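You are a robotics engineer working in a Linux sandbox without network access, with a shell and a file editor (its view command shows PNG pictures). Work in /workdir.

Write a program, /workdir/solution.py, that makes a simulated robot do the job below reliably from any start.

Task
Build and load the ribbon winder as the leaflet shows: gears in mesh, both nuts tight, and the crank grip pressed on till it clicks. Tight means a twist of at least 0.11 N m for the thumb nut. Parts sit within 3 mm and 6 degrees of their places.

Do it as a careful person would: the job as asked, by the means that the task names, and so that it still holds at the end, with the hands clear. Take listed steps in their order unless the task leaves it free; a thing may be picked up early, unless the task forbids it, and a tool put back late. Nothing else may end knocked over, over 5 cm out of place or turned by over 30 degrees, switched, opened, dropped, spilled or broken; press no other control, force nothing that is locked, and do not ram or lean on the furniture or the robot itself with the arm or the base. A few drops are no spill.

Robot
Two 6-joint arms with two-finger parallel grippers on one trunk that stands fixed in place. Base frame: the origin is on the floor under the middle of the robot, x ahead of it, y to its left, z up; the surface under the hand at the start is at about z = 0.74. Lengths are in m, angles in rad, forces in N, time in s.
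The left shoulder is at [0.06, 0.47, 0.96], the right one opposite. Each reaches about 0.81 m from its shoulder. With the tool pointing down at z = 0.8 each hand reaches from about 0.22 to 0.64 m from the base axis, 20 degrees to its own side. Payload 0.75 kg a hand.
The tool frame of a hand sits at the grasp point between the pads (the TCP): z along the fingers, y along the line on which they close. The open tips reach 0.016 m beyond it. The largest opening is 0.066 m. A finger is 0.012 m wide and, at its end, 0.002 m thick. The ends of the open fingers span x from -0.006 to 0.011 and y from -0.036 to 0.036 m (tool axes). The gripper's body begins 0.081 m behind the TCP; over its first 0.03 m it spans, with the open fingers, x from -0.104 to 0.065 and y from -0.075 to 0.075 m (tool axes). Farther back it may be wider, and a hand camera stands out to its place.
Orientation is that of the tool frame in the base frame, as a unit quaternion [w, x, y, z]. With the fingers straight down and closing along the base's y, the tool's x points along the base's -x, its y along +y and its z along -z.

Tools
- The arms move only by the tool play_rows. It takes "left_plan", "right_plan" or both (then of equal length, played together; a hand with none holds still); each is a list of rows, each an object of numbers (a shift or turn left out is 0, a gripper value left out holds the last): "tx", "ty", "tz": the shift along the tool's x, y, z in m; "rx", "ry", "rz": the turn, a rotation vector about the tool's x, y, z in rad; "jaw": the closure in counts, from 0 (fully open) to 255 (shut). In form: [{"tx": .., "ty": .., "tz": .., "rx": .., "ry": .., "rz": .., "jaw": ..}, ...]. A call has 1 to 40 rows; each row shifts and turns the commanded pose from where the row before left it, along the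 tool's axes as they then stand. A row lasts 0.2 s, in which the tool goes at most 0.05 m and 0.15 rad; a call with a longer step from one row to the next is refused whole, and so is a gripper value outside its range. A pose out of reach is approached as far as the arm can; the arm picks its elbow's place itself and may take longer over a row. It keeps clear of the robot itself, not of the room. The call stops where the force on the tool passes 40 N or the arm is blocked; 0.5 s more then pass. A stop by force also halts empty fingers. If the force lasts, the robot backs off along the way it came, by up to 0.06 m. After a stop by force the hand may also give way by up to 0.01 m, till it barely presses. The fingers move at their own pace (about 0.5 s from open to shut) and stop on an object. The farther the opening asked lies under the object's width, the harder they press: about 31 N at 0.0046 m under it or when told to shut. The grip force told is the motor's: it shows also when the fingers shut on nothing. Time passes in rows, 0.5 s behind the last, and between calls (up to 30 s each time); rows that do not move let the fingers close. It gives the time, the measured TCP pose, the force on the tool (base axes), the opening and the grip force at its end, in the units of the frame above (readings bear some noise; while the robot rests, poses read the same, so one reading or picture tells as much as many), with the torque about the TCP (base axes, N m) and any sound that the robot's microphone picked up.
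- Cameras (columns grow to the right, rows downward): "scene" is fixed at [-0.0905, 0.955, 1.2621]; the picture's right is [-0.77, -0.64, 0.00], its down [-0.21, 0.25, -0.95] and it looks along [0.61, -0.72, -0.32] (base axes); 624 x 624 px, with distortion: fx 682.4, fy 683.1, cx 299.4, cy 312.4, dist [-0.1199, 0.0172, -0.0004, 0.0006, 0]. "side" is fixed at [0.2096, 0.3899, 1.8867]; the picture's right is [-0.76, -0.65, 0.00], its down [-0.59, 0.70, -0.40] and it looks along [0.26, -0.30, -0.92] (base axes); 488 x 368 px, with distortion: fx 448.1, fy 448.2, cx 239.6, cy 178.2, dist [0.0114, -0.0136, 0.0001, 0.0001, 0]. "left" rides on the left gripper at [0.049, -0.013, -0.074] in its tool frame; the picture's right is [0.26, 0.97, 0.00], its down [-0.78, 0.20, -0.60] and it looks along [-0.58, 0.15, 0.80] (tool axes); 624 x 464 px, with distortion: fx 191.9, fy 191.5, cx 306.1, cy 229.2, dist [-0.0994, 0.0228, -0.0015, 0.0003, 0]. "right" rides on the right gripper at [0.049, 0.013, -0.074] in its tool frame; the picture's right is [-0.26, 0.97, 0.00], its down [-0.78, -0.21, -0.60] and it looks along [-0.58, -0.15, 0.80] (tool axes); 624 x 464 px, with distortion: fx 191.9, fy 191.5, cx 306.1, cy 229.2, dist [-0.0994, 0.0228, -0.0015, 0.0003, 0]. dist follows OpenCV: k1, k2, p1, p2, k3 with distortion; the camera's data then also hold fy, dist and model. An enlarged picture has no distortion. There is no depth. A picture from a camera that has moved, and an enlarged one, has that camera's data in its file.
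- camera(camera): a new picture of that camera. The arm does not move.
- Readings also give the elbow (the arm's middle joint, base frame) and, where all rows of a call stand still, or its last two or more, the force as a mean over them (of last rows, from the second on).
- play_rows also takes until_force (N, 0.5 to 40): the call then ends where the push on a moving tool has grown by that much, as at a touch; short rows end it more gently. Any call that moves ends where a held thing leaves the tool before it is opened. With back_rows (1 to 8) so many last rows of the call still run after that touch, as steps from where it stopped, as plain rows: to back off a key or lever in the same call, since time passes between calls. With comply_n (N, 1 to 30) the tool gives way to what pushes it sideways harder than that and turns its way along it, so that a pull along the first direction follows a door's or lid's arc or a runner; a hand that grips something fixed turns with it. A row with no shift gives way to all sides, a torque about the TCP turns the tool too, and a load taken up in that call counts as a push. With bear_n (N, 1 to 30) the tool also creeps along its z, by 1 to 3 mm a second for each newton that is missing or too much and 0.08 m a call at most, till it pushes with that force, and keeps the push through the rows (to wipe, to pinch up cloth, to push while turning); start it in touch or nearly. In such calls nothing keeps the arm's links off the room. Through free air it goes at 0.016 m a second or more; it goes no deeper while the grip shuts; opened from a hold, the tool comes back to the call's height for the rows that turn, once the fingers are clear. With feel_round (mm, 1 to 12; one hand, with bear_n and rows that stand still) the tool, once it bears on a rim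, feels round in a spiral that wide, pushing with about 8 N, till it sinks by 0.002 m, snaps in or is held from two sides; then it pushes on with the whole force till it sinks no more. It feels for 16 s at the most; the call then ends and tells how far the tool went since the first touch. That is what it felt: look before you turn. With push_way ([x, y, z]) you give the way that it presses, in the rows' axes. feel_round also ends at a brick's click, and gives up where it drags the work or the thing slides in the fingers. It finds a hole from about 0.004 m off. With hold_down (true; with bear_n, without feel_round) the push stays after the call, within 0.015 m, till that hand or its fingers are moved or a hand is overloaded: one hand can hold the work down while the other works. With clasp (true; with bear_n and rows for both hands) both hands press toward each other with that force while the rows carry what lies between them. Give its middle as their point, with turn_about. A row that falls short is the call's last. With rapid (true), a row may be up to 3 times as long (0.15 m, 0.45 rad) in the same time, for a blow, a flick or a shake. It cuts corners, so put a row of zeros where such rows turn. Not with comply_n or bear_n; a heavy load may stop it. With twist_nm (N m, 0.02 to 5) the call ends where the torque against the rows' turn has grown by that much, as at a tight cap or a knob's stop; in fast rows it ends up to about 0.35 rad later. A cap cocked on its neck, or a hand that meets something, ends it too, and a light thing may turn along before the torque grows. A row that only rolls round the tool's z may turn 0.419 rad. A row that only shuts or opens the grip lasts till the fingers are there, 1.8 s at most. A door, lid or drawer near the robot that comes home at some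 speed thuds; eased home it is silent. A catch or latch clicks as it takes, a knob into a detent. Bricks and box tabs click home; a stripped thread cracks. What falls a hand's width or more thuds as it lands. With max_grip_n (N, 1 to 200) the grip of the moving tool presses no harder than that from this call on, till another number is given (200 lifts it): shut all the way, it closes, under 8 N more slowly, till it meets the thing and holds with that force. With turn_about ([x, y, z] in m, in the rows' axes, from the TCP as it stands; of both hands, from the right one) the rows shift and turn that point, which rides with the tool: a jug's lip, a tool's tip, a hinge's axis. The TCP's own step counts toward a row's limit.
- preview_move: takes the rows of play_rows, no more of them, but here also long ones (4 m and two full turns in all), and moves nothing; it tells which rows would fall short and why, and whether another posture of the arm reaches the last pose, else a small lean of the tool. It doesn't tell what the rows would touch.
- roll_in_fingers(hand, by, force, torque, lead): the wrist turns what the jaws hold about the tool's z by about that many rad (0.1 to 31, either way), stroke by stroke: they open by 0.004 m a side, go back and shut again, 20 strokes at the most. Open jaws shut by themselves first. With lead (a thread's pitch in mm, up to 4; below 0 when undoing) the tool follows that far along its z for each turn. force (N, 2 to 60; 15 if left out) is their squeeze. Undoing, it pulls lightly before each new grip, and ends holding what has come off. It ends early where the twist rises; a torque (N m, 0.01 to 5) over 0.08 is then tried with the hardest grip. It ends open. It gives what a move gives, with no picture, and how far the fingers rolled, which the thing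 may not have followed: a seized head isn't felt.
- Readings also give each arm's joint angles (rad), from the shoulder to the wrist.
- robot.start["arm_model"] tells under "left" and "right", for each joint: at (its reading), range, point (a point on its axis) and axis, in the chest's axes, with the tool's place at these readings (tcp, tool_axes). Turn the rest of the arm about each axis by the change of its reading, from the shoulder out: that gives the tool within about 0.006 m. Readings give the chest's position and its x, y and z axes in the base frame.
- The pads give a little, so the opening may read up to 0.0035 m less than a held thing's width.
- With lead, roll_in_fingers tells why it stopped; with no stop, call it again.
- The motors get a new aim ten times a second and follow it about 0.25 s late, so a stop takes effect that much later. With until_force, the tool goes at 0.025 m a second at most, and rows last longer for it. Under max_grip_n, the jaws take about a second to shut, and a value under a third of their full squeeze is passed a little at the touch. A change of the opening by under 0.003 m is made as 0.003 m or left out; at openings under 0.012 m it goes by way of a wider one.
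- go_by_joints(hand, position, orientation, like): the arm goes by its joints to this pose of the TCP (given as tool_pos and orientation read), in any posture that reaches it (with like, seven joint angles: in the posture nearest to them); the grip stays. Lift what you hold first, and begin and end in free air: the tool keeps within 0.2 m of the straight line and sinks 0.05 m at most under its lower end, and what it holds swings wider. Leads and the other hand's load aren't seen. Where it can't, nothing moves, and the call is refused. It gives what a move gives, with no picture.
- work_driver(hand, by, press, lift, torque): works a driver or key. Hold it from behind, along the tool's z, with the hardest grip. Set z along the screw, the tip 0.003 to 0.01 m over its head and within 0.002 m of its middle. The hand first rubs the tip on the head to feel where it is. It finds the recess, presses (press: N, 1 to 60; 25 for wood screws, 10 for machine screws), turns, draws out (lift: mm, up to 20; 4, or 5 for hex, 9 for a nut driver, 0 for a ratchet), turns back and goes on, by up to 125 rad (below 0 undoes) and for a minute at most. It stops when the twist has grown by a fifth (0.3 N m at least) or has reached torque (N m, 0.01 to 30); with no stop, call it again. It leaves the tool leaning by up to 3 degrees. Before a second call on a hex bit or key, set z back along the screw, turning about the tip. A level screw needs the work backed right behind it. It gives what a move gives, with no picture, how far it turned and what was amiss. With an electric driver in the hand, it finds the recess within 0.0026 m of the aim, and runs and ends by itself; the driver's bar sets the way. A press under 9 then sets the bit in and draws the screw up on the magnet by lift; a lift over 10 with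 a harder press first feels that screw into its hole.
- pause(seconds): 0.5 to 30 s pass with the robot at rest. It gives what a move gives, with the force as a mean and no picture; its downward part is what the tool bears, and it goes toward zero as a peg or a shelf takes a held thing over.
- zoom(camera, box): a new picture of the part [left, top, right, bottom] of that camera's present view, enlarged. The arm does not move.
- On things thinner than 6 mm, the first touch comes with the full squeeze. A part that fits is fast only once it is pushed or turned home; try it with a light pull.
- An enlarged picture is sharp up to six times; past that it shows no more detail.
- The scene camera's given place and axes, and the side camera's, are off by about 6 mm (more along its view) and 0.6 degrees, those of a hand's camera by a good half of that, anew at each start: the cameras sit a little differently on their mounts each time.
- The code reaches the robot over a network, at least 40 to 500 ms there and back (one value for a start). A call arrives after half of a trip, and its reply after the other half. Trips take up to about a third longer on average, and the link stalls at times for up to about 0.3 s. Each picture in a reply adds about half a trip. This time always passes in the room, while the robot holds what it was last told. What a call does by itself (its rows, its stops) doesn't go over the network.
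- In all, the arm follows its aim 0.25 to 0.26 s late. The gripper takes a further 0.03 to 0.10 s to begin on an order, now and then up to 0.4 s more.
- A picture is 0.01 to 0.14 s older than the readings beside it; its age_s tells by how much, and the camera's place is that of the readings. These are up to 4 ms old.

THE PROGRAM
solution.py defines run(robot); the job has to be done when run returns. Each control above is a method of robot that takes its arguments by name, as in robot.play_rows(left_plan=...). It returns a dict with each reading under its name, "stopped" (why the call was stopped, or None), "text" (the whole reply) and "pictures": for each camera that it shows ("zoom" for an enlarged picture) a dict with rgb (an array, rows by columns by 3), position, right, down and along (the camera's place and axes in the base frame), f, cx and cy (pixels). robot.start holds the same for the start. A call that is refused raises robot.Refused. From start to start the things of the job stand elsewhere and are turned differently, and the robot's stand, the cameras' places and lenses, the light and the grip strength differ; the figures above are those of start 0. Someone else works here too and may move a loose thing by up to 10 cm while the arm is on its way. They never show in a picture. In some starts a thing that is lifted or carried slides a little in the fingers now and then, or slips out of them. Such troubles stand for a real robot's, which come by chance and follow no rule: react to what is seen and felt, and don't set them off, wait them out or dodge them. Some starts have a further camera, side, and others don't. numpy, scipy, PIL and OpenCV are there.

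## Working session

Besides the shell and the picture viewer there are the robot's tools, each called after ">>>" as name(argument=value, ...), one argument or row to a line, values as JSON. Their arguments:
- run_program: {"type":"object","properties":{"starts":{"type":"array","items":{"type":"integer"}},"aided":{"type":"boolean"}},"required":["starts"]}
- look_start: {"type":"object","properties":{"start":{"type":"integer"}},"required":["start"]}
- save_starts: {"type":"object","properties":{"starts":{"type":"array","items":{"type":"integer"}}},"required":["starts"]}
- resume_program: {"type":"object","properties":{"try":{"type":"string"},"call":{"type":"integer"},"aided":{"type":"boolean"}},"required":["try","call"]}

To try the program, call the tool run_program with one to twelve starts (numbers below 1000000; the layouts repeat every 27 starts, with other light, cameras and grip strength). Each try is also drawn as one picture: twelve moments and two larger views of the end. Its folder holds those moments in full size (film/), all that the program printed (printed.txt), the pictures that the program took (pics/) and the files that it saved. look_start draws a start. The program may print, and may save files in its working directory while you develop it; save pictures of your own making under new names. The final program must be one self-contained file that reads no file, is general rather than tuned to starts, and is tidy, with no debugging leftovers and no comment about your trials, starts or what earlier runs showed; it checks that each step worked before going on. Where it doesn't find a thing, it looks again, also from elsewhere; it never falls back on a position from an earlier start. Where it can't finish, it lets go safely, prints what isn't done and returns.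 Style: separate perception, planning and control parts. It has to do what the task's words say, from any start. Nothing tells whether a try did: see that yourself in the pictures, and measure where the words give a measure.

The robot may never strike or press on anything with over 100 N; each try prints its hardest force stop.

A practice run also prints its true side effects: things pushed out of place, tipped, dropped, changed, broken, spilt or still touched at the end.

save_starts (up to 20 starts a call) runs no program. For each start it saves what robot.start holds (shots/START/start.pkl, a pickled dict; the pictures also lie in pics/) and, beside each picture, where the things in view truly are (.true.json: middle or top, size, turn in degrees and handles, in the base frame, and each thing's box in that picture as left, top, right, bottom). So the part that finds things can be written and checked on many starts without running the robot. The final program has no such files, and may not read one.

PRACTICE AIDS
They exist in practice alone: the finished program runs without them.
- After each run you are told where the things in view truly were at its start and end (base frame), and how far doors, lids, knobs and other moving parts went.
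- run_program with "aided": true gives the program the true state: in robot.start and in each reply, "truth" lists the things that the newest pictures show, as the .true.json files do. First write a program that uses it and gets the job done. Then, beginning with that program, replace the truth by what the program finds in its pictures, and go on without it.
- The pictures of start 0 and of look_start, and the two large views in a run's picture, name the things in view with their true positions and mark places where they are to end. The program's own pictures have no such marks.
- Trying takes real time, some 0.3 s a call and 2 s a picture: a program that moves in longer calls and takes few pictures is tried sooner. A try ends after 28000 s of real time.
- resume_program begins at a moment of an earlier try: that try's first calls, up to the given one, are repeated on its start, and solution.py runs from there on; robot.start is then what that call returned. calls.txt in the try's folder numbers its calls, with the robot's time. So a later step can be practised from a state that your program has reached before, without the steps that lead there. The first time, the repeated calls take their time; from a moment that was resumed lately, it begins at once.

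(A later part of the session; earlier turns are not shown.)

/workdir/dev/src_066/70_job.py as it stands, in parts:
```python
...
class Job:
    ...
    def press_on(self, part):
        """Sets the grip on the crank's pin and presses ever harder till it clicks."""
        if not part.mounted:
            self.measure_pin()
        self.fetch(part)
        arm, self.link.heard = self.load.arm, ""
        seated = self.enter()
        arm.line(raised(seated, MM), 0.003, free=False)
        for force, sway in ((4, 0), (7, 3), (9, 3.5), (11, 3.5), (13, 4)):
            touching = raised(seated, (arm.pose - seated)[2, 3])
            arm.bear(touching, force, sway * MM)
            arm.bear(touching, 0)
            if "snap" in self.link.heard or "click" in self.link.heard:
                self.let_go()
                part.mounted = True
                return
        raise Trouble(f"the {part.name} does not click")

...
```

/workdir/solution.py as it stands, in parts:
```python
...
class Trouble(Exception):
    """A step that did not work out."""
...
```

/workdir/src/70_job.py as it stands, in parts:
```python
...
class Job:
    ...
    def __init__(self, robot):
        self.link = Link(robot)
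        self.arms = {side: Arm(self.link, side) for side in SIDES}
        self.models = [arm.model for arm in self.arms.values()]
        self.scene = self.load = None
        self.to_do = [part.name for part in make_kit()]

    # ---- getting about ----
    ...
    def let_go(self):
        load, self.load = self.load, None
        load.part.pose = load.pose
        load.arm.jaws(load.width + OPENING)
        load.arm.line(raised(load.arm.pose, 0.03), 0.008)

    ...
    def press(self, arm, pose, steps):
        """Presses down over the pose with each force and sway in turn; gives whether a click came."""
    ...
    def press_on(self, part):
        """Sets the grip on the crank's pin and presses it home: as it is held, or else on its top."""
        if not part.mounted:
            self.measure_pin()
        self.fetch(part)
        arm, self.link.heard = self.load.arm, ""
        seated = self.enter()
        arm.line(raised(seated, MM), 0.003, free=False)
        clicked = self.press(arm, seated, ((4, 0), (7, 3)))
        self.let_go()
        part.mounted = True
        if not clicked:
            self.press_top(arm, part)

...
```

>>> run_program(
  starts=[340,341,342,343,344,345,346,347,348,349],
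)

```text
start 340: the program ran to its end; ended at 1006 s after 504 calls; force stops 0; side effects: none; picture: runs/069_start340/film.png
truly, at the start (base frame, m): winder base middle [0.522, -0.001, 0.783], turned -85.0 degrees; large gear middle [0.595, -0.213, 0.766], turned -91.0 degrees; small gear middle [0.525, -0.306, 0.763], turned 153.0 degrees; geared spindle middle [0.586, 0.23, 0.785], turned 176.0 degrees; empty core middle [0.495, 0.24, 0.766], turned -90.0 degrees; top flange middle [0.609, 0.355, 0.76], turned 103.0 degrees; supply roll middle [0.495, 0.345, 0.766], turned -90.0 degrees; thumb nut middle [0.446, -0.203, 0.76], turned -133.0 degrees; thumb nut middle [0.585, -0.303, 0.76], turned -6.0 degrees; crank grip middle [0.676, -0.114, 0.747], turned 165.0 degrees; gear board middle [0.535, -0.258, 0.747], turned -91.0 degrees; spool board middle [0.555, 0.29, 0.747], turned -90.0 degrees
truly, at the end (base frame, m): winder base middle [0.366, -0.028, 0.783], turned -88.0 degrees; large gear middle [0.369, -0.1, 0.765], turned -87.0 degrees; small gear middle [0.367, -0.052, 0.762], turned -142.0 degrees; geared spindle middle [0.365, -0.022, 0.784], turned 134.0 degrees; empty core middle [0.365, -0.022, 0.79], turned -113.0 degrees; top flange middle [0.366, -0.022, 0.809], turned 39.0 degrees; supply roll middle [0.363, 0.049, 0.79], turned -154.0 degrees; thumb nut middle [0.365, -0.022, 0.823], turned 41.0 degrees; thumb nut middle [0.369, -0.1, 0.784], turned -174.0 degrees; crank grip middle [0.37, -0.122, 0.788], turned -23.0 degrees; hair clip box middle [0.31, -0.655, 0.756], turned -90.0 degrees; shipping label middle [0.415, -0.7, 0.815], turned -90.0 degrees; satin petal box middle [0.21, -0.655, 0.755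], turned -91.0 degrees; label feeder middle [0.441, -0.7, 0.777], turned -90.0 degrees; gear board middle [0.535, -0.258, 0.747], turned -91.0 degrees; spool board middle [0.555, 0.29, 0.747], turned -90.0 degrees
The winder is built and loaded.

start 341: the program ran to its end; ended at 1349 s after 607 calls; force stops 0; side effects: none; picture: runs/069_start341/film.png
truly, at the start (base frame, m): winder base middle [0.551, -0.005, 0.783], turned 172.0 degrees; large gear middle [0.601, -0.227, 0.766], turned -98.0 degrees; small gear middle [0.545, -0.33, 0.763], turned 21.0 degrees; geared spindle middle [0.62, 0.24, 0.785], turned -90.0 degrees; empty core middle [0.52, 0.227, 0.766], turned 139.0 degrees; top flange middle [0.584, 0.352, 0.76], turned 67.0 degrees; supply roll middle [0.495, 0.345, 0.766], turned -90.0 degrees; thumb nut middle [0.608, -0.372, 0.76], turned 28.0 degrees; thumb nut middle [0.528, -0.252, 0.76], turned -167.0 degrees; crank grip middle [0.533, -0.187, 0.761], turned -93.0 degrees; spool board middle [0.555, 0.29, 0.747], turned -90.0 degrees; gear board middle [0.535, -0.262, 0.747], turned -98.0 degrees
truly, at the end (base frame, m): winder base middle [0.39, -0.04, 0.783], turned 167.0 degrees; large gear middle [0.319, -0.024, 0.765], turned -71.0 degrees; small gear middle [0.366, -0.035, 0.762], turned 34.0 degrees; geared spindle middle [0.396, -0.042, 0.784], turned -116.0 degrees; empty core middle [0.397, -0.042, 0.79], turned 143.0 degrees; top flange middle [0.397, -0.042, 0.809], turned 30.0 degrees; supply roll middle [0.465, -0.058, 0.79], turned -175.0 degrees; thumb nut middle [0.396, -0.042, 0.823], turned -139.0 degrees; thumb nut middle [0.319, -0.024, 0.784], turned 35.0 degrees; crank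 grip middle [0.326, -0.044, 0.788], turned -31.0 degrees; hair clip box middle [0.31, -0.655, 0.756], turned -90.0 degrees; shipping label middle [0.415, -0.7, 0.815], turned -90.0 degrees; satin petal box middle [0.21, -0.655, 0.755], turned -91.0 degrees; label feeder middle [0.441, -0.7, 0.777], turned -90.0 degrees; gear board middle [0.535, -0.262, 0.747], turned -98.0 degrees; spool board middle [0.555, 0.29, 0.747], turned -90.0 degrees
The winder is built and loaded.

start 342: the program ran to its end; ended at 1112 s after 609 calls; force stops 0; side effects: none; picture: runs/069_start342/film.png
truly, at the start (base frame, m): winder base middle [0.512, 0.007, 0.783], turned -83.0 degrees; large gear middle [0.615, -0.205, 0.766], turned -90.0 degrees; small gear middle [0.575, -0.288, 0.763], turned 159.0 degrees; geared spindle middle [0.608, 0.239, 0.785], turned -94.0 degrees; empty core middle [0.542, 0.273, 0.766], turned 173.0 degrees; top flange middle [0.615, 0.344, 0.76], turned -94.0 degrees; supply roll middle [0.49, 0.353, 0.766], turned -94.0 degrees; thumb nut middle [0.543, -0.179, 0.76], turned 165.0 degrees; thumb nut middle [0.498, -0.281, 0.76], turned 133.0 degrees; crank grip middle [0.71, -0.268, 0.747], turned -145.0 degrees; spool board middle [0.546, 0.294, 0.747], turned -94.0 degrees
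truly, at the end (base frame, m): winder base middle [0.316, -0.012, 0.783], turned -74.0 degrees; large gear middle [0.336, -0.081, 0.765], turned -77.0 degrees; small gear middle [0.323, -0.035, 0.762], turned -148.0 degrees; geared spindle middle [0.314, -0.005, 0.784], turned -153.0 degrees; empty core middle [0.314, -0.005, 0.79], turned 117.0 degrees; top flange middle [0.314, -0.005, 0.809], turned -153.0 degrees; supply roll middle [0.296, 0.063, 0.79], turned -144.0 degrees; thumb nut middle [0.314, -0.005, 0.823], turned -5.0 degrees; thumb nut middle [0.336, -0.081, 0.784], turned -48.0 degrees; crank grip middle [0.34, -0.102, 0.788], turned -71.0 degrees; hair clip box middle [0.31, -0.655, 0.756], turned -90.0 degrees; shipping label middle [0.415, -0.7, 0.815], turned -90.0 degrees; satin petal box middle [0.21, -0.655, 0.755], turned -91.0 degrees; label feeder middle [0.441, -0.7, 0.777], turned -90.0 degrees; spool board middle [0.546, 0.294, 0.747], turned -94.0 degrees; gear board middle [0.555, -0.25, 0.747], turned -90.0 degrees
crank grip, attempt 1: the crank grip was missed
The winder is built and loaded.

start 343: the program ran to its end; ended at 1073 s after 590 calls; force stops 0; side effects: none; picture: runs/069_start343/film.png
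truly, at the start (base frame, m): winder base middle [0.537, -0.032, 0.783], turned -67.0 degrees; large gear middle [0.493, -0.31, 0.766], turned 102.0 degrees; small gear middle [0.619, -0.326, 0.763], turned 172.0 degrees; geared spindle middle [0.588, 0.183, 0.785], turned -93.0 degrees; empty core middle [0.507, 0.203, 0.766], turned 46.0 degrees; top flange middle [0.594, 0.288, 0.76], turned -93.0 degrees; supply roll middle [0.495, 0.298, 0.766], turned -37.0 degrees; thumb nut middle [0.408, -0.341, 0.747], turned 132.0 degrees; thumb nut middle [0.566, -0.352, 0.76], turned -17.0 degrees; crank grip middle [0.719, -0.366, 0.747], turned 130.0 degrees; gear board middle [0.555, -0.3, 0.747], turned -90.0 degrees; spool board middle [0.526, 0.237, 0.747], turned -93.0 degrees
truly, at the end (base frame, m): winder base middle [0.394, -0.026, 0.783], turned -61.0 degrees; large gear middle [0.43, -0.089, 0.765], turned 96.0 degrees; small gear middle [0.406, -0.047, 0.762], turned -94.0 degrees; geared spindle middle [0.391, -0.02, 0.784], turned -129.0 degrees; empty core middle [0.391, -0.02, 0.79], turned 22.0 degrees; top flange middle [0.391, -0.02, 0.809], turned -131.0 degrees; supply roll middle [0.357, 0.041, 0.79], turned -74.0 degrees; thumb nut middle [0.429, -0.089, 0.784], turned -41.0 degrees; thumb nut middle [0.391, -0.02, 0.823], turned 174.0 degrees; crank grip middle [0.427, -0.068, 0.788], turned 63.0 degrees; hair clip box middle [0.31, -0.705, 0.756], turned -90.0 degrees; shipping label middle [0.415, -0.75, 0.815], turned -90.0 degrees; satin petal box middle [0.21, -0.705, 0.755], turned -91.0 degrees; gear board middle [0.555, -0.3, 0.747], turned -90.0 degrees; label feeder middle [0.441, -0.75, 0.777], turned -90.0 degrees; spool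 board middle [0.526, 0.237, 0.747], turned -93.0 degrees
The winder is built and loaded.

start 344: the program ran to its end; ended at 2070 s after 943 calls; force stops 0; side effects: none; picture: runs/069_start344/film.png
truly, at the start (base frame, m): winder base middle [0.572, 0.018, 0.783], turned -109.0 degrees; large gear middle [0.589, -0.194, 0.766], turned 83.0 degrees; small gear middle [0.523, -0.293, 0.763], turned -169.0 degrees; geared spindle middle [0.609, 0.228, 0.785], turned -33.0 degrees; empty core middle [0.495, 0.24, 0.766], turned -90.0 degrees; top flange middle [0.62, 0.345, 0.76], turned -90.0 degrees; supply roll middle [0.516, 0.314, 0.766], turned -9.0 degrees; thumb nut middle [0.425, -0.389, 0.747], turned -58.0 degrees; thumb nut middle [0.582, -0.276, 0.76], turned 123.0 degrees; crank grip middle [0.731, -0.321, 0.747], turned -43.0 degrees; gear board middle [0.557, -0.239, 0.747], turned -89.0 degrees; spool board middle [0.555, 0.29, 0.747], turned -90.0 degrees
truly, at the end (base frame, m): winder base middle [0.359, -0.031, 0.783], turned -110.0 degrees; large gear middle [0.334, -0.099, 0.765], turned 71.0 degrees; small gear middle [0.351, -0.053, 0.762], turned -115.0 degrees; geared spindle middle [0.361, -0.024, 0.784], turned -96.0 degrees; empty core middle [0.361, -0.024, 0.79], turned -141.0 degrees; top flange middle [0.361, -0.024, 0.809], turned -159.0 degrees; supply roll middle [0.516, 0.314, 0.766], turned -9.0 degrees; thumb nut middle [0.334, -0.098, 0.784], turned 125.0 degrees; thumb nut middle [0.361, -0.024, 0.823], turned -51.0 degrees; crank grip middle [0.335, -0.061, 0.778], turned 13.0 degrees; hair clip box middle [0.31, -0.655, 0.756], turned -90.0 degrees; shipping label middle [0.415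, -0.7, 0.815], turned -90.0 degrees; satin petal box middle [0.21, -0.655, 0.755], turned -91.0 degrees; label feeder middle [0.441, -0.7, 0.777], turned -90.0 degrees; spool board middle [0.555, 0.29, 0.747], turned -90.0 degrees; gear board middle [0.557, -0.238, 0.747], turned -89.0 degrees
crank grip, attempt 1: the crank grip does not click
crank grip, attempt 2: the crank grip is nowhere to be seen
crank grip, attempt 3: the crank grip is nowhere to be seen
crank grip, attempt 4: the crank grip is nowhere to be seen
crank grip, attempt 5: the crank grip is nowhere to be seen
crank grip, attempt 6: the crank grip is nowhere to be seen
crank grip, attempt 7: the crank grip is nowhere to be seen
crank grip, attempt 8: the crank grip is nowhere to be seen
crank grip, attempt 9: the crank grip is nowhere to be seen
crank grip, attempt 10: the crank grip is nowhere to be seen
Stopped: the crank grip could not be fitted.
Not done: crank grip, supply roll.

start 345: the program ran to its end; ended at 931 s after 524 calls; force stops 0; side effects: none; picture: runs/069_start345/film.png
truly, at the start (base frame, m): winder base middle [0.58, -0.012, 0.783], turned -43.0 degrees; large gear middle [0.559, -0.242, 0.766], turned -54.0 degrees; small gear middle [0.613, -0.364, 0.763], turned -89.0 degrees; geared spindle middle [0.62, 0.19, 0.785], turned -90.0 degrees; empty core middle [0.495, 0.19, 0.766], turned -90.0 degrees; top flange middle [0.619, 0.26, 0.76], turned -89.0 degrees; supply roll middle [0.531, 0.28, 0.766], turned -65.0 degrees; thumb nut middle [0.407, -0.293, 0.749], turned 111.0 degrees; thumb nut middle [0.549, -0.329, 0.76], turned -153.0 degrees; crank grip middle [0.428, -0.247, 0.761], turned 76.0 degrees; gear board middle [0.547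, -0.305, 0.747], turned -89.0 degrees; spool board middle [0.555, 0.24, 0.747], turned -90.0 degrees
truly, at the end (base frame, m): winder base middle [0.392, -0.075, 0.783], turned -27.0 degrees; large gear middle [0.456, -0.108, 0.765], turned -5.0 degrees; small gear middle [0.413, -0.086, 0.762], turned -87.0 degrees; geared spindle middle [0.386, -0.071, 0.784], turned -130.0 degrees; empty core middle [0.386, -0.071, 0.79], turned -152.0 degrees; top flange middle [0.386, -0.071, 0.809], turned -129.0 degrees; supply roll middle [0.323, -0.04, 0.79], turned -101.0 degrees; thumb nut middle [0.456, -0.107, 0.784], turned -50.0 degrees; thumb nut middle [0.386, -0.072, 0.823], turned 42.0 degrees; crank grip middle [0.477, -0.109, 0.788], turned 4.0 degrees; hair clip box middle [0.31, -0.705, 0.756], turned -90.0 degrees; shipping label middle [0.415, -0.75, 0.815], turned -90.0 degrees; satin petal box middle [0.21, -0.705, 0.755], turned -91.0 degrees; gear board middle [0.547, -0.305, 0.747], turned -89.0 degrees; label feeder middle [0.441, -0.75, 0.777], turned -90.0 degrees; spool board middle [0.555, 0.24, 0.747], turned -90.0 degrees
The winder is built and loaded.

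start 346: the program ran to its end; ended at 1029 s after 512 calls; force stops 0; side effects: none; picture: runs/069_start346/film.png
truly, at the start (base frame, m): winder base middle [0.541, 0.018, 0.783], turned 95.0 degrees; large gear middle [0.615, -0.205, 0.766], turned -90.0 degrees; small gear middle [0.543, -0.227, 0.763], turned 97.0 degrees; geared spindle middle [0.609, 0.23, 0.785], turned -95.0 degrees; empty core middle [0.538, 0.231, 0.766], turned -22.0 degrees; top flange middle [0.579, 0.343, 0.76], turned 87.0 degrees; supply roll middle [0.494, 0.345, 0.766], turned -95.0 degrees; thumb nut middle [0.583, -0.138, 0.76], turned 103.0 degrees; thumb nut middle [0.596, -0.309, 0.76], turned -175.0 degrees; crank grip middle [0.392, -0.302, 0.747], turned -127.0 degrees; shipping label middle [0.415, -0.7, 0.815], turned -90.0 degrees; label feeder middle [0.441, -0.7, 0.777], turned -90.0 degrees; hair clip box middle [0.31, -0.655, 0.756], turned -90.0 degrees; satin petal box middle [0.21, -0.655, 0.755], turned -91.0 degrees; brown carton left wall middle [0.32, -0.89, 0.748], turned to 2.0 degrees (shut 90.0, open 0.0); brown carton left top flap middle [0.405, -0.89, 0.748], turned to 0.0 degrees (shut 90.0, open 0.0)
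truly, at the end (base frame, m): winder base middle [0.309, -0.054, 0.783], turned 87.0 degrees; large gear middle [0.312, 0.018, 0.765], turned -78.0 degrees; small gear middle [0.31, -0.031, 0.762], turned 142.0 degrees; geared spindle middle [0.309, -0.061, 0.784], turned -137.0 degrees; empty core middle [0.309, -0.061, 0.79], turned -68.0 degrees; top flange middle [0.308, -0.06, 0.809], turned 24.0 degrees; supply roll middle [0.305, -0.132, 0.79], turned -135.0 degrees; thumb nut middle [0.312, 0.017, 0.784], turned -36.0 degrees; thumb nut middle [0.308, -0.061, 0.823], turned 30.0 degrees; crank grip middle [0.317, -0.003, 0.788], turned -85.0 degrees; hair clip box middle [0.31, -0.655, 0.756], turned -90.0 degrees; shipping label middle [0.415, -0.7, 0.815], turned -90.0 degrees; satin petal box middle [0.21, -0.655, 0.755], turned -91.0 degrees; label feeder middle [0.441, -0.7, 0.777], turned -90.0 degrees; spool board middle [0.549, 0.285, 0.747], turned -95.0 degrees; gear board middle [0.555, -0.25, 0.747], turned -90.0 degrees
truly, parts that move: brown carton left wall turns from 90 (shut) to 0 (open) degrees: 2 at the start, 2 to 2 on the way, 2 at the end; brown carton left top flap turns from 90 (shut) to 0 (open) degrees: 0 at the start, 0 to 0 on the way, 0 at the end
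The winder is built and loaded.

start 347: the program ran to its end; ended at 1116 s after 525 calls; force stops 0; side effects: none; picture: runs/069_start347/film.png
truly, at the start (base frame, m): winder base middle [0.531, 0.04, 0.783], turned -39.0 degrees; large gear middle [0.615, -0.205, 0.766], turned -90.0 degrees; small gear middle [0.62, -0.31, 0.763], turned -90.0 degrees; geared spindle middle [0.566, 0.255, 0.785], turned -167.0 degrees; empty core middle [0.495, 0.24, 0.766], turned -90.0 degrees; top flange middle [0.62, 0.345, 0.76], turned -90.0 degrees; supply roll middle [0.495, 0.345, 0.766], turned -90.0 degrees; thumb nut middle [0.415, -0.221, 0.749], turned 35.0 degrees; thumb nut middle [0.566, -0.293, 0.76], turned -147.0 degrees; crank grip middle [0.454, -0.094, 0.747], turned -161.0 degrees; shipping label middle [0.415, -0.7, 0.815], turned -90.0 degrees; label feeder middle [0.441, -0.7, 0.777], turned -90.0 degrees; hair clip box middle [0.31, -0.655, 0.756], turned -90.0 degrees; satin petal box middle [0.21, -0.655, 0.755], turned -91.0 degrees; brown carton left wall middle [0.32, -0.89, 0.748], turned to 2.0 degrees (shut 90.0, open 0.0); brown carton left top flap middle [0.405, -0.89, 0.748], turned to 0.0 degrees (shut 90.0, open 0.0)
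truly, at the end (base frame, m): winder base middle [0.355, -0.007, 0.783], turned -26.0 degrees; large gear middle [0.42, -0.038, 0.765], turned -100.0 degrees; small gear middle [0.377, -0.017, 0.762], turned 21.0 degrees; geared spindle middle [0.349, -0.004, 0.784], turned 165.0 degrees; empty core middle [0.349, -0.004, 0.79], turned -105.0 degrees; top flange middle [0.349, -0.004, 0.809], turned -140.0 degrees; supply roll middle [0.286, 0.026, 0.79], turned -140.0 degrees; thumb nut middle [0.42, -0.039, 0.784], turned -135.0 degrees; thumb nut middle [0.349, -0.004, 0.823], turned 45.0 degrees; crank grip middle [0.416, -0.06, 0.788], turned 38.0 degrees; hair clip box middle [0.31, -0.655, 0.756], turned -90.0 degrees; shipping label middle [0.415, -0.7, 0.815], turned -90.0 degrees; satin petal box middle [0.21, -0.655, 0.755], turned -91.0 degrees; label feeder middle [0.441, -0.7, 0.777], turned -90.0 degrees; spool board middle [0.555, 0.29, 0.747], turned -90.0 degrees; gear board middle [0.555, -0.25, 0.747], turned -90.0 degrees
truly, parts that move: brown carton left wall turns from 90 (shut) to 0 (open) degrees: 2 at the start, 2 to 2 on the way, 2 at the end; brown carton left top flap turns from 90 (shut) to 0 (open) degrees: 0 at the start, 0 to 0 on the way, 0 at the end
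The winder is built and loaded.

start 348: the program ran to its end; ended at 1002 s after 541 calls; force stops 0; side effects: none; picture: runs/069_start348/film.png
truly, at the start (base frame, m): winder base middle [0.539, 0.013, 0.783], turned -105.0 degrees; large gear middle [0.587, -0.195, 0.766], turned 0.0 degrees; small gear middle [0.543, -0.311, 0.763], turned -86.0 degrees; geared spindle middle [0.62, 0.229, 0.785], turned -95.0 degrees; empty core middle [0.495, 0.24, 0.766], turned -95.0 degrees; top flange middle [0.618, 0.317, 0.76], turned 141.0 degrees; supply roll middle [0.504, 0.344, 0.766], turned -95.0 degrees; thumb nut middle [0.405, -0.072, 0.747], turned -52.0 degrees; thumb nut middle [0.51, -0.23, 0.76], turned 15.0 degrees; crank grip middle [0.395, -0.246, 0.747], turned -172.0 degrees; gear board middle [0.539, -0.253, 0.747], turned -91.0 degrees; spool board middle [0.559, 0.285, 0.747], turned -95.0 degrees
truly, at the end (base frame, m): winder base middle [0.343, -0.024, 0.783], turned -103.0 degrees; large gear middle [0.327, -0.094, 0.765], turned 31.0 degrees; small gear middle [0.338, -0.047, 0.762], turned -55.0 degrees; geared spindle middle [0.344, -0.017, 0.784], turned -127.0 degrees; empty core middle [0.344, -0.017, 0.79], turned -125.0 degrees; top flange middle [0.344, -0.017, 0.809], turned 100.0 degrees; supply roll middle [0.361, 0.053, 0.79], turned -173.0 degrees; thumb nut middle [0.327, -0.094, 0.784], turned 122.0 degrees; thumb nut middle [0.345, -0.017, 0.823], turned -156.0 degrees; crank grip middle [0.345, -0.083, 0.788], turned 30.0 degrees; hair clip box middle [0.31, -0.655, 0.756], turned -90.0 degrees; shipping label middle [0.415, -0.7, 0.815], turned -90.0 degrees; satin petal box middle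 [0.21, -0.655, 0.755], turned -91.0 degrees; label feeder middle [0.441, -0.7, 0.777], turned -90.0 degrees; spool board middle [0.559, 0.285, 0.747], turned -95.0 degrees; gear board middle [0.539, -0.253, 0.747], turned -91.0 degrees
The winder is built and loaded.

start 349: the program ran to its end; ended at 1004 s after 509 calls; force stops 0; side effects: none; picture: runs/069_start349/film.png
truly, at the start (base frame, m): winder base middle [0.51, 0.006, 0.783], turned -97.0 degrees; large gear middle [0.592, -0.299, 0.766], turned 85.0 degrees; small gear middle [0.521, -0.293, 0.763], turned 1.0 degrees; geared spindle middle [0.585, 0.226, 0.785], turned 86.0 degrees; empty core middle [0.495, 0.24, 0.766], turned -90.0 degrees; top flange middle [0.62, 0.345, 0.76], turned -90.0 degrees; supply roll middle [0.543, 0.323, 0.766], turned -85.0 degrees; thumb nut middle [0.603, 0.097, 0.747], turned -86.0 degrees; thumb nut middle [0.496, -0.247, 0.76], turned 92.0 degrees; crank grip middle [0.459, -0.404, 0.757], turned -111.0 degrees; gear board middle [0.527, -0.279, 0.747], turned -88.0 degrees; spool board middle [0.555, 0.29, 0.747], turned -90.0 degrees
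truly, at the end (base frame, m): winder base middle [0.369, -0.03, 0.783], turned -101.0 degrees; large gear middle [0.356, -0.101, 0.765], turned 105.0 degrees; small gear middle [0.365, -0.053, 0.762], turned 39.0 degrees; geared spindle middle [0.371, -0.023, 0.784], turned 56.0 degrees; empty core middle [0.371, -0.023, 0.79], turned -109.0 degrees; top flange middle [0.371, -0.023, 0.809], turned -126.0 degrees; supply roll middle [0.383, 0.047, 0.79], turned -161.0 degrees; thumb nut middle [0.37, -0.023, 0.823], turned 28.0 degrees; thumb nut middle [0.356, -0.101, 0.784], turned -83.0 degrees; crank grip middle [0.35, -0.08, 0.788], turned -171.0 degrees; hair clip box middle [0.31, -0.655, 0.756], turned -90.0 degrees; shipping label middle [0.415, -0.7, 0.815], turned -90.0 degrees; satin petal box middle [0.21, -0.655, 0.755], turned -91.0 degrees; label feeder middle [0.441, -0.7, 0.777], turned -90.0 degrees; gear board middle [0.527, -0.279, 0.747], turned -88.0 degrees; spool board middle [0.555, 0.29, 0.747], turned -90.0 degrees
The winder is built and loaded.
```

```bash
cd /workdir; awk '$4!="play_rows"' runs/069_start344/calls.txt | awk '$1>380 && $1<600{printf "%s/%s/%s ", $1,$2,substr($4,1,1)}'; echo; python - <<'EOF'
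from PIL import Image,ImageDraw
import glob,json
al=sorted(glob.glob('runs/069_start344/pics/*.png'))
z=[f for f in al if 'zoom' in f]
print([f.split('/')[-1][:3] for f in z][-45:])
fs=z[-42:-17]
c=5;w=380;h=285
W=Image.new('RGB',(w*c,h*5))
for k,f in enumerate(fs):
    i=Image.open(f).convert('RGB').resize((w,h));ImageDraw.Draw(i).text((4,4),f.split('/')[-1],fill=(255,0,255));W.paste(i,(k%c*w,k//c*h))
W.save('/tmp/a.png')
EOF
```

```text
391/829.2/z 399/844.9/z 404/856.5/z 411/870.4/z 418/884.5/z 424/896.7/z 432/912.7/z 441/927.0/z 467/962.3/z 472/969.1/z 498/1004.6/z 501/1009.6/z 503/1015.2/z 506/1025.1/z 519/1059.2/z 531/1086.2/z 545/1115.0/z 546/1115.6/c 548/1119.0/z 568/1164.2/z 587/1213.5/c 590/1219.1/z 591/1219.9/c 593/1225.0/c 595/1229.4/c 597/1232.6/c 599/1237.5/c 
['427', '441', '450', '455', '462', '469', '476', '484', '493', '520', '525', '552', '555', '557', '560', '574', '586', '601', '604', '625', '648', '685', '688', '690', '726', '729', '732', '769', '772', '774', '810', '813', '815', '851', '854', '856', '892', '895', '897', '933', '937', '939', '975', '978', '980']
```

View /tmp/a.png

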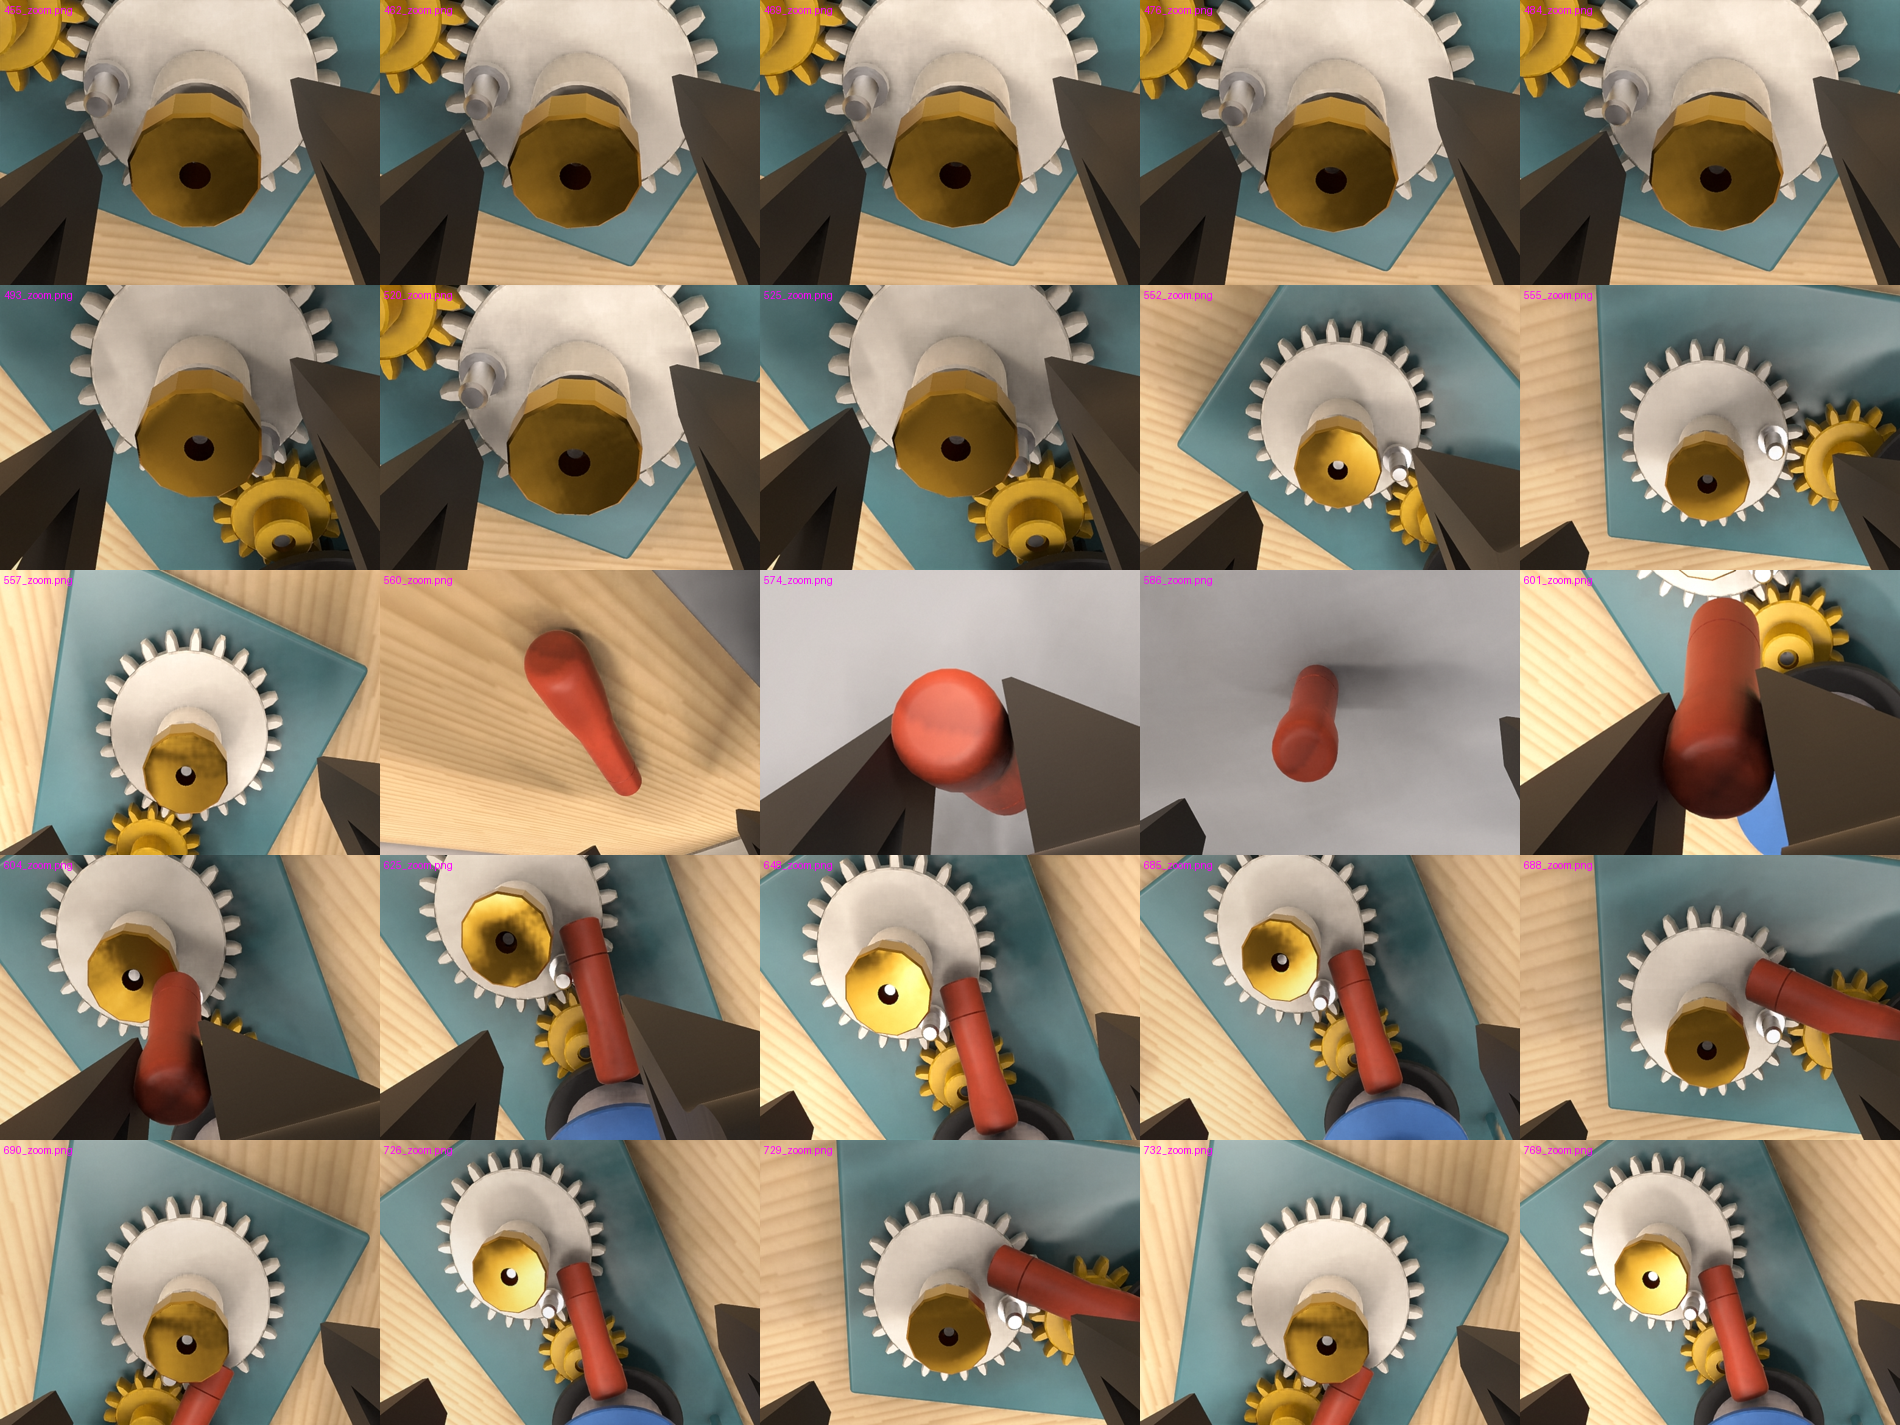

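```bash
cd /workdir; python - <<'EOF'
def sub(f,a,b):
    s=open(f).read();assert s.count(a)==1,(f,a);open(f,'w').write(s.replace(a,b))
J='src/70_job.py'
sub(J,'''        """Sets the grip on the crank's pin and presses it home: as it is held, or else on its top."""
''','''        """Sets the grip on the crank's pin and presses ever harder till it clicks.

        With no click it may stand beside the pin, so the fingers keep hold of it the first time.
        From the second time on they let go and press on its top.
        """
''')
sub(J,'''        clicked = self.press(arm, seated, ((4, 0), (7, 3)))
        self.let_go()
''','''        clicked = self.press(arm, seated, ((4, 0), (7, 3), (9, 3.5), (11, 3.5), (13, 4)))
        self.presses += 1
        if not clicked and self.presses == 1:
            raise Trouble(f"the {part.name} does not click")
        self.let_go()
''')
sub(J,'''        self.scene = self.load = None
''','''        self.scene = self.load = None
        self.presses = 0
''')
EOF
python dev/final.py; python -m py_compile solution.py && rm -rf __pycache__; diff dev/final_069.py solution.py; cp solution.py dev/final_070.py
```

```text
unused: ['run']
long: []
2510 lines
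1947a1948
>         self.presses = 0
2414c2415,2419
<         """Sets the grip on the crank's pin and presses it home: as it is held, or else on its top."""
---
>         """Sets the grip on the crank's pin and presses ever harder till it clicks.
> 
>         With no click it may stand beside the pin, so the fingers keep hold of it the first time.
>         From the second time on they let go and press on its top.
>         """
2421c2426,2429
<         clicked = self.press(arm, seated, ((4, 0), (7, 3)))
---
>         clicked = self.press(arm, seated, ((4, 0), (7, 3), (9, 3.5), (11, 3.5), (13, 4)))
>         self.presses += 1
>         if not clicked and self.presses == 1:
>             raise Trouble(f"the {part.name} does not click")
```

>>> run_program(
  starts=[350,351,352,353,354],
)

```text
start 350: the program ran to its end; ended at 1029 s after 609 calls; force stops 0; side effects: none; picture: runs/070_start350/film.png
truly, at the start (base frame, m): winder base middle [0.566, 0.048, 0.783], turned -159.0 degrees; large gear middle [0.605, -0.185, 0.766], turned -84.0 degrees; small gear middle [0.573, -0.273, 0.763], turned 136.0 degrees; geared spindle middle [0.619, 0.233, 0.785], turned -89.0 degrees; empty core middle [0.493, 0.246, 0.766], turned -97.0 degrees; top flange middle [0.618, 0.338, 0.76], turned -89.0 degrees; supply roll middle [0.523, 0.325, 0.766], turned 171.0 degrees; thumb nut middle [0.586, -0.404, 0.747], turned -92.0 degrees; thumb nut middle [0.514, -0.21, 0.76], turned -57.0 degrees; crank grip middle [0.699, -0.218, 0.747], turned 32.0 degrees; gear board middle [0.55, -0.237, 0.747], turned -84.0 degrees; spool board middle [0.554, 0.282, 0.747], turned -89.0 degrees
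truly, at the end (base frame, m): winder base middle [0.403, -0.064, 0.783], turned -156.0 degrees; large gear middle [0.337, -0.094, 0.765], turned -98.0 degrees; small gear middle [0.381, -0.075, 0.762], turned -180.0 degrees; geared spindle middle [0.409, -0.061, 0.784], turned -114.0 degrees; empty core middle [0.409, -0.061, 0.79], turned -106.0 degrees; top flange middle [0.409, -0.061, 0.809], turned -126.0 degrees; supply roll middle [0.474, -0.032, 0.79], turned -178.0 degrees; thumb nut middle [0.409, -0.062, 0.823], turned 97.0 degrees; thumb nut middle [0.337, -0.094, 0.784], turned 131.0 degrees; crank grip middle [0.334, -0.115, 0.788], turned -52.0 degrees; hair clip box middle [0.31, -0.655, 0.756], turned -90.0 degrees; shipping label middle [0.415, -0.7, 0.815], turned -90.0 degrees; satin petal box middle [0.21, -0.655, 0.755], turned -91.0 degrees; label feeder middle [0.441, -0.7, 0.777], turned -90.0 degrees; spool board middle [0.554, 0.282, 0.747], turned -89.0 degrees; gear board middle [0.55, -0.237, 0.747], turned -84.0 degrees
small gear, attempt 1: the small gear does not sit in its place
The winder is built and loaded.

start 351: the program ran to its end; ended at 1042 s after 546 calls; force stops 0; side effects: none; picture: runs/070_start351/film.png
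truly, at the start (base frame, m): winder base middle [0.576, -0.001, 0.783], turned 11.0 degrees; large gear middle [0.601, -0.212, 0.766], turned -57.0 degrees; small gear middle [0.544, -0.307, 0.763], turned -166.0 degrees; geared spindle middle [0.575, 0.229, 0.785], turned 167.0 degrees; empty core middle [0.495, 0.24, 0.766], turned -90.0 degrees; top flange middle [0.62, 0.345, 0.76], turned -90.0 degrees; supply roll middle [0.497, 0.319, 0.766], turned 63.0 degrees; thumb nut middle [0.396, 0.117, 0.747], turned 170.0 degrees; thumb nut middle [0.619, -0.313, 0.76], turned -154.0 degrees; crank grip middle [0.387, -0.277, 0.747], turned -113.0 degrees; gear board middle [0.555, -0.25, 0.747], turned -90.0 degrees
truly, at the end (base frame, m): winder base middle [0.335, -0.075, 0.783], turned 10.0 degrees; large gear middle [0.406, -0.062, 0.765], turned -79.0 degrees; small gear middle [0.358, -0.071, 0.762], turned -145.0 degrees; geared spindle middle [0.328, -0.076, 0.784], turned 117.0 degrees; empty core middle [0.328, -0.076, 0.79], turned -135.0 degrees; top flange middle [0.328, -0.075, 0.809], turned -153.0 degrees; supply roll middle [0.258, -0.087, 0.79], turned 106.0 degrees; thumb nut middle [0.406, -0.063, 0.784], turned 26.0 degrees; thumb nut middle [0.328, -0.076, 0.823], turned 46.0 degrees; crank grip middle [0.41, -0.083, 0.788], turned -143.0 degrees; hair clip box middle [0.31, -0.655, 0.756], turned -90.0 degrees; shipping label middle [0.415, -0.7, 0.815], turned -90.0 degrees; satin petal box middle [0.21, -0.655, 0.755], turned -91.0 degrees; label feeder middle [0.441, -0.7, 0.777], turned -90.0 degrees; spool board middle [0.555, 0.29, 0.747], turned -90.0 degrees; gear board middle [0.555, -0.25, 0.747], turned -90.0 degrees
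The winder is built and loaded.

start 352: the program ran to its end; ended at 1069 s after 611 calls; force stops 0; side effects: none; picture: runs/070_start352/film.png
truly, at the start (base frame, m): winder base middle [0.545, 0.01, 0.783], turned -114.0 degrees; large gear middle [0.615, -0.205, 0.766], turned -90.0 degrees; small gear middle [0.62, -0.31, 0.763], turned -90.0 degrees; geared spindle middle [0.62, 0.248, 0.785], turned -88.0 degrees; empty core middle [0.532, 0.242, 0.766], turned -96.0 degrees; top flange middle [0.616, 0.353, 0.76], turned -88.0 degrees; supply roll middle [0.537, 0.33, 0.766], turned -104.0 degrees; thumb nut middle [0.44, -0.257, 0.76], turned -3.0 degrees; thumb nut middle [0.532, -0.26, 0.76], turned -123.0 degrees; crank grip middle [0.384, -0.269, 0.747], turned -176.0 degrees; gear board middle [0.555, -0.25, 0.747], turned -90.0 degrees; spool board middle [0.553, 0.296, 0.747], turned -88.0 degrees
truly, at the end (base frame, m): winder base middle [0.373, -0.021, 0.783], turned -112.0 degrees; large gear middle [0.347, -0.087, 0.765], turned -77.0 degrees; small gear middle [0.365, -0.043, 0.762], turned -48.0 degrees; geared spindle middle [0.376, -0.014, 0.784], turned -122.0 degrees; empty core middle [0.375, -0.014, 0.79], turned -122.0 degrees; top flange middle [0.376, -0.014, 0.809], turned -131.0 degrees; supply roll middle [0.403, 0.051, 0.79], turned 167.0 degrees; thumb nut middle [0.347, -0.088, 0.784], turned -176.0 degrees; thumb nut middle [0.376, -0.015, 0.823], turned 62.0 degrees; crank grip middle [0.352, -0.108, 0.788], turned 168.0 degrees; hair clip box middle [0.31, -0.655, 0.756], turned -90.0 degrees; shipping label middle [0.415, -0.7, 0.815], turned -90.0 degrees; satin petal box middle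 [0.21, -0.655, 0.755], turned -91.0 degrees; label feeder middle [0.441, -0.7, 0.777], turned -90.0 degrees; spool board middle [0.553, 0.296, 0.747], turned -88.0 degrees; gear board middle [0.555, -0.25, 0.747], turned -90.0 degrees
The winder is built and loaded.

start 353: the program ran to its end; ended at 1228 s after 580 calls; force stops 0; side effects: none; picture: runs/070_start353/film.png
truly, at the start (base frame, m): winder base middle [0.622, 0.029, 0.783], turned -21.0 degrees; large gear middle [0.665, -0.245, 0.766], turned 9.0 degrees; small gear middle [0.551, -0.308, 0.763], turned 156.0 degrees; geared spindle middle [0.67, 0.24, 0.785], turned -90.0 degrees; empty core middle [0.58, 0.264, 0.766], turned -107.0 degrees; top flange middle [0.626, 0.34, 0.76], turned -21.0 degrees; supply roll middle [0.545, 0.345, 0.766], turned -90.0 degrees; thumb nut middle [0.537, -0.41, 0.747], turned 39.0 degrees; thumb nut middle [0.572, -0.249, 0.76], turned -61.0 degrees; crank grip middle [0.689, -0.101, 0.754], turned 97.0 degrees; spool board middle [0.605, 0.29, 0.747], turned -90.0 degrees; gear board middle [0.604, -0.242, 0.747], turned -85.0 degrees
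truly, at the end (base frame, m): winder base middle [0.358, -0.035, 0.783], turned -21.0 degrees; large gear middle [0.425, -0.061, 0.765], turned 32.0 degrees; small gear middle [0.38, -0.044, 0.762], turned 147.0 degrees; geared spindle middle [0.352, -0.033, 0.784], turned -148.0 degrees; empty core middle [0.352, -0.033, 0.79], turned -170.0 degrees; top flange middle [0.352, -0.033, 0.809], turned -66.0 degrees; supply roll middle [0.286, -0.007, 0.79], turned -136.0 degrees; thumb nut middle [0.425, -0.061, 0.784], turned -135.0 degrees; thumb nut middle [0.352, -0.033, 0.823], turned 122.0 degrees; crank grip middle [0.443, -0.05, 0.788], turned -52.0 degrees; hair clip box middle [0.36, -0.655, 0.756], turned -90.0 degrees; satin petal box middle [0.26, -0.655, 0.755], turned -91.0 degrees; shipping label middle [0.465, -0.7, 0.815], turned -90.0 degrees; label feeder middle [0.491, -0.7, 0.777], turned -90.0 degrees; spool board middle [0.605, 0.29, 0.747], turned -90.0 degrees; gear board middle [0.604, -0.242, 0.747], turned -85.0 degrees
The winder is built and loaded.

start 354: the program ran to its end; ended at 1061 s after 517 calls; force stops 0; side effects: none; picture: runs/070_start354/film.png
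truly, at the start (base frame, m): winder base middle [0.545, -0.067, 0.783], turned -76.0 degrees; large gear middle [0.599, -0.334, 0.766], turned -89.0 degrees; small gear middle [0.572, -0.403, 0.763], turned 1.0 degrees; geared spindle middle [0.62, 0.14, 0.785], turned -90.0 degrees; empty core middle [0.542, 0.133, 0.766], turned -26.0 degrees; top flange middle [0.608, 0.236, 0.76], turned -127.0 degrees; supply roll middle [0.495, 0.245, 0.766], turned -90.0 degrees; thumb nut middle [0.416, 0.032, 0.747], turned 126.0 degrees; thumb nut middle [0.501, -0.35, 0.76], turned 90.0 degrees; crank grip middle [0.459, -0.201, 0.747], turned 83.0 degrees; spool board middle [0.555, 0.19, 0.747], turned -90.0 degrees; gear board middle [0.54, -0.38, 0.747], turned -89.0 degrees
truly, at the end (base frame, m): winder base middle [0.449, -0.094, 0.783], turned -64.0 degrees; large gear middle [0.48, -0.159, 0.765], turned -94.0 degrees; small gear middle [0.459, -0.116, 0.762], turned 90.0 degrees; geared spindle middle [0.446, -0.088, 0.784], turned -98.0 degrees; empty core middle [0.446, -0.088, 0.79], turned -71.0 degrees; top flange middle [0.446, -0.088, 0.809], turned 171.0 degrees; supply roll middle [0.415, -0.024, 0.79], turned -95.0 degrees; thumb nut middle [0.446, -0.088, 0.823], turned -95.0 degrees; thumb nut middle [0.48, -0.159, 0.784], turned -94.0 degrees; crank grip middle [0.479, -0.18, 0.788], turned 148.0 degrees; gear board middle [0.54, -0.38, 0.747], turned -89.0 degrees; hair clip box middle [0.31, -0.755, 0.756], turned -90.0 degrees; satin petal box middle [0.21, -0.755, 0.755], turned -91.0 degrees; shipping label middle [0.415, -0.8, 0.815], turned -90.0 degrees; label feeder middle [0.441, -0.8, 0.777], turned -90.0 degrees
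The winder is built and loaded.
```

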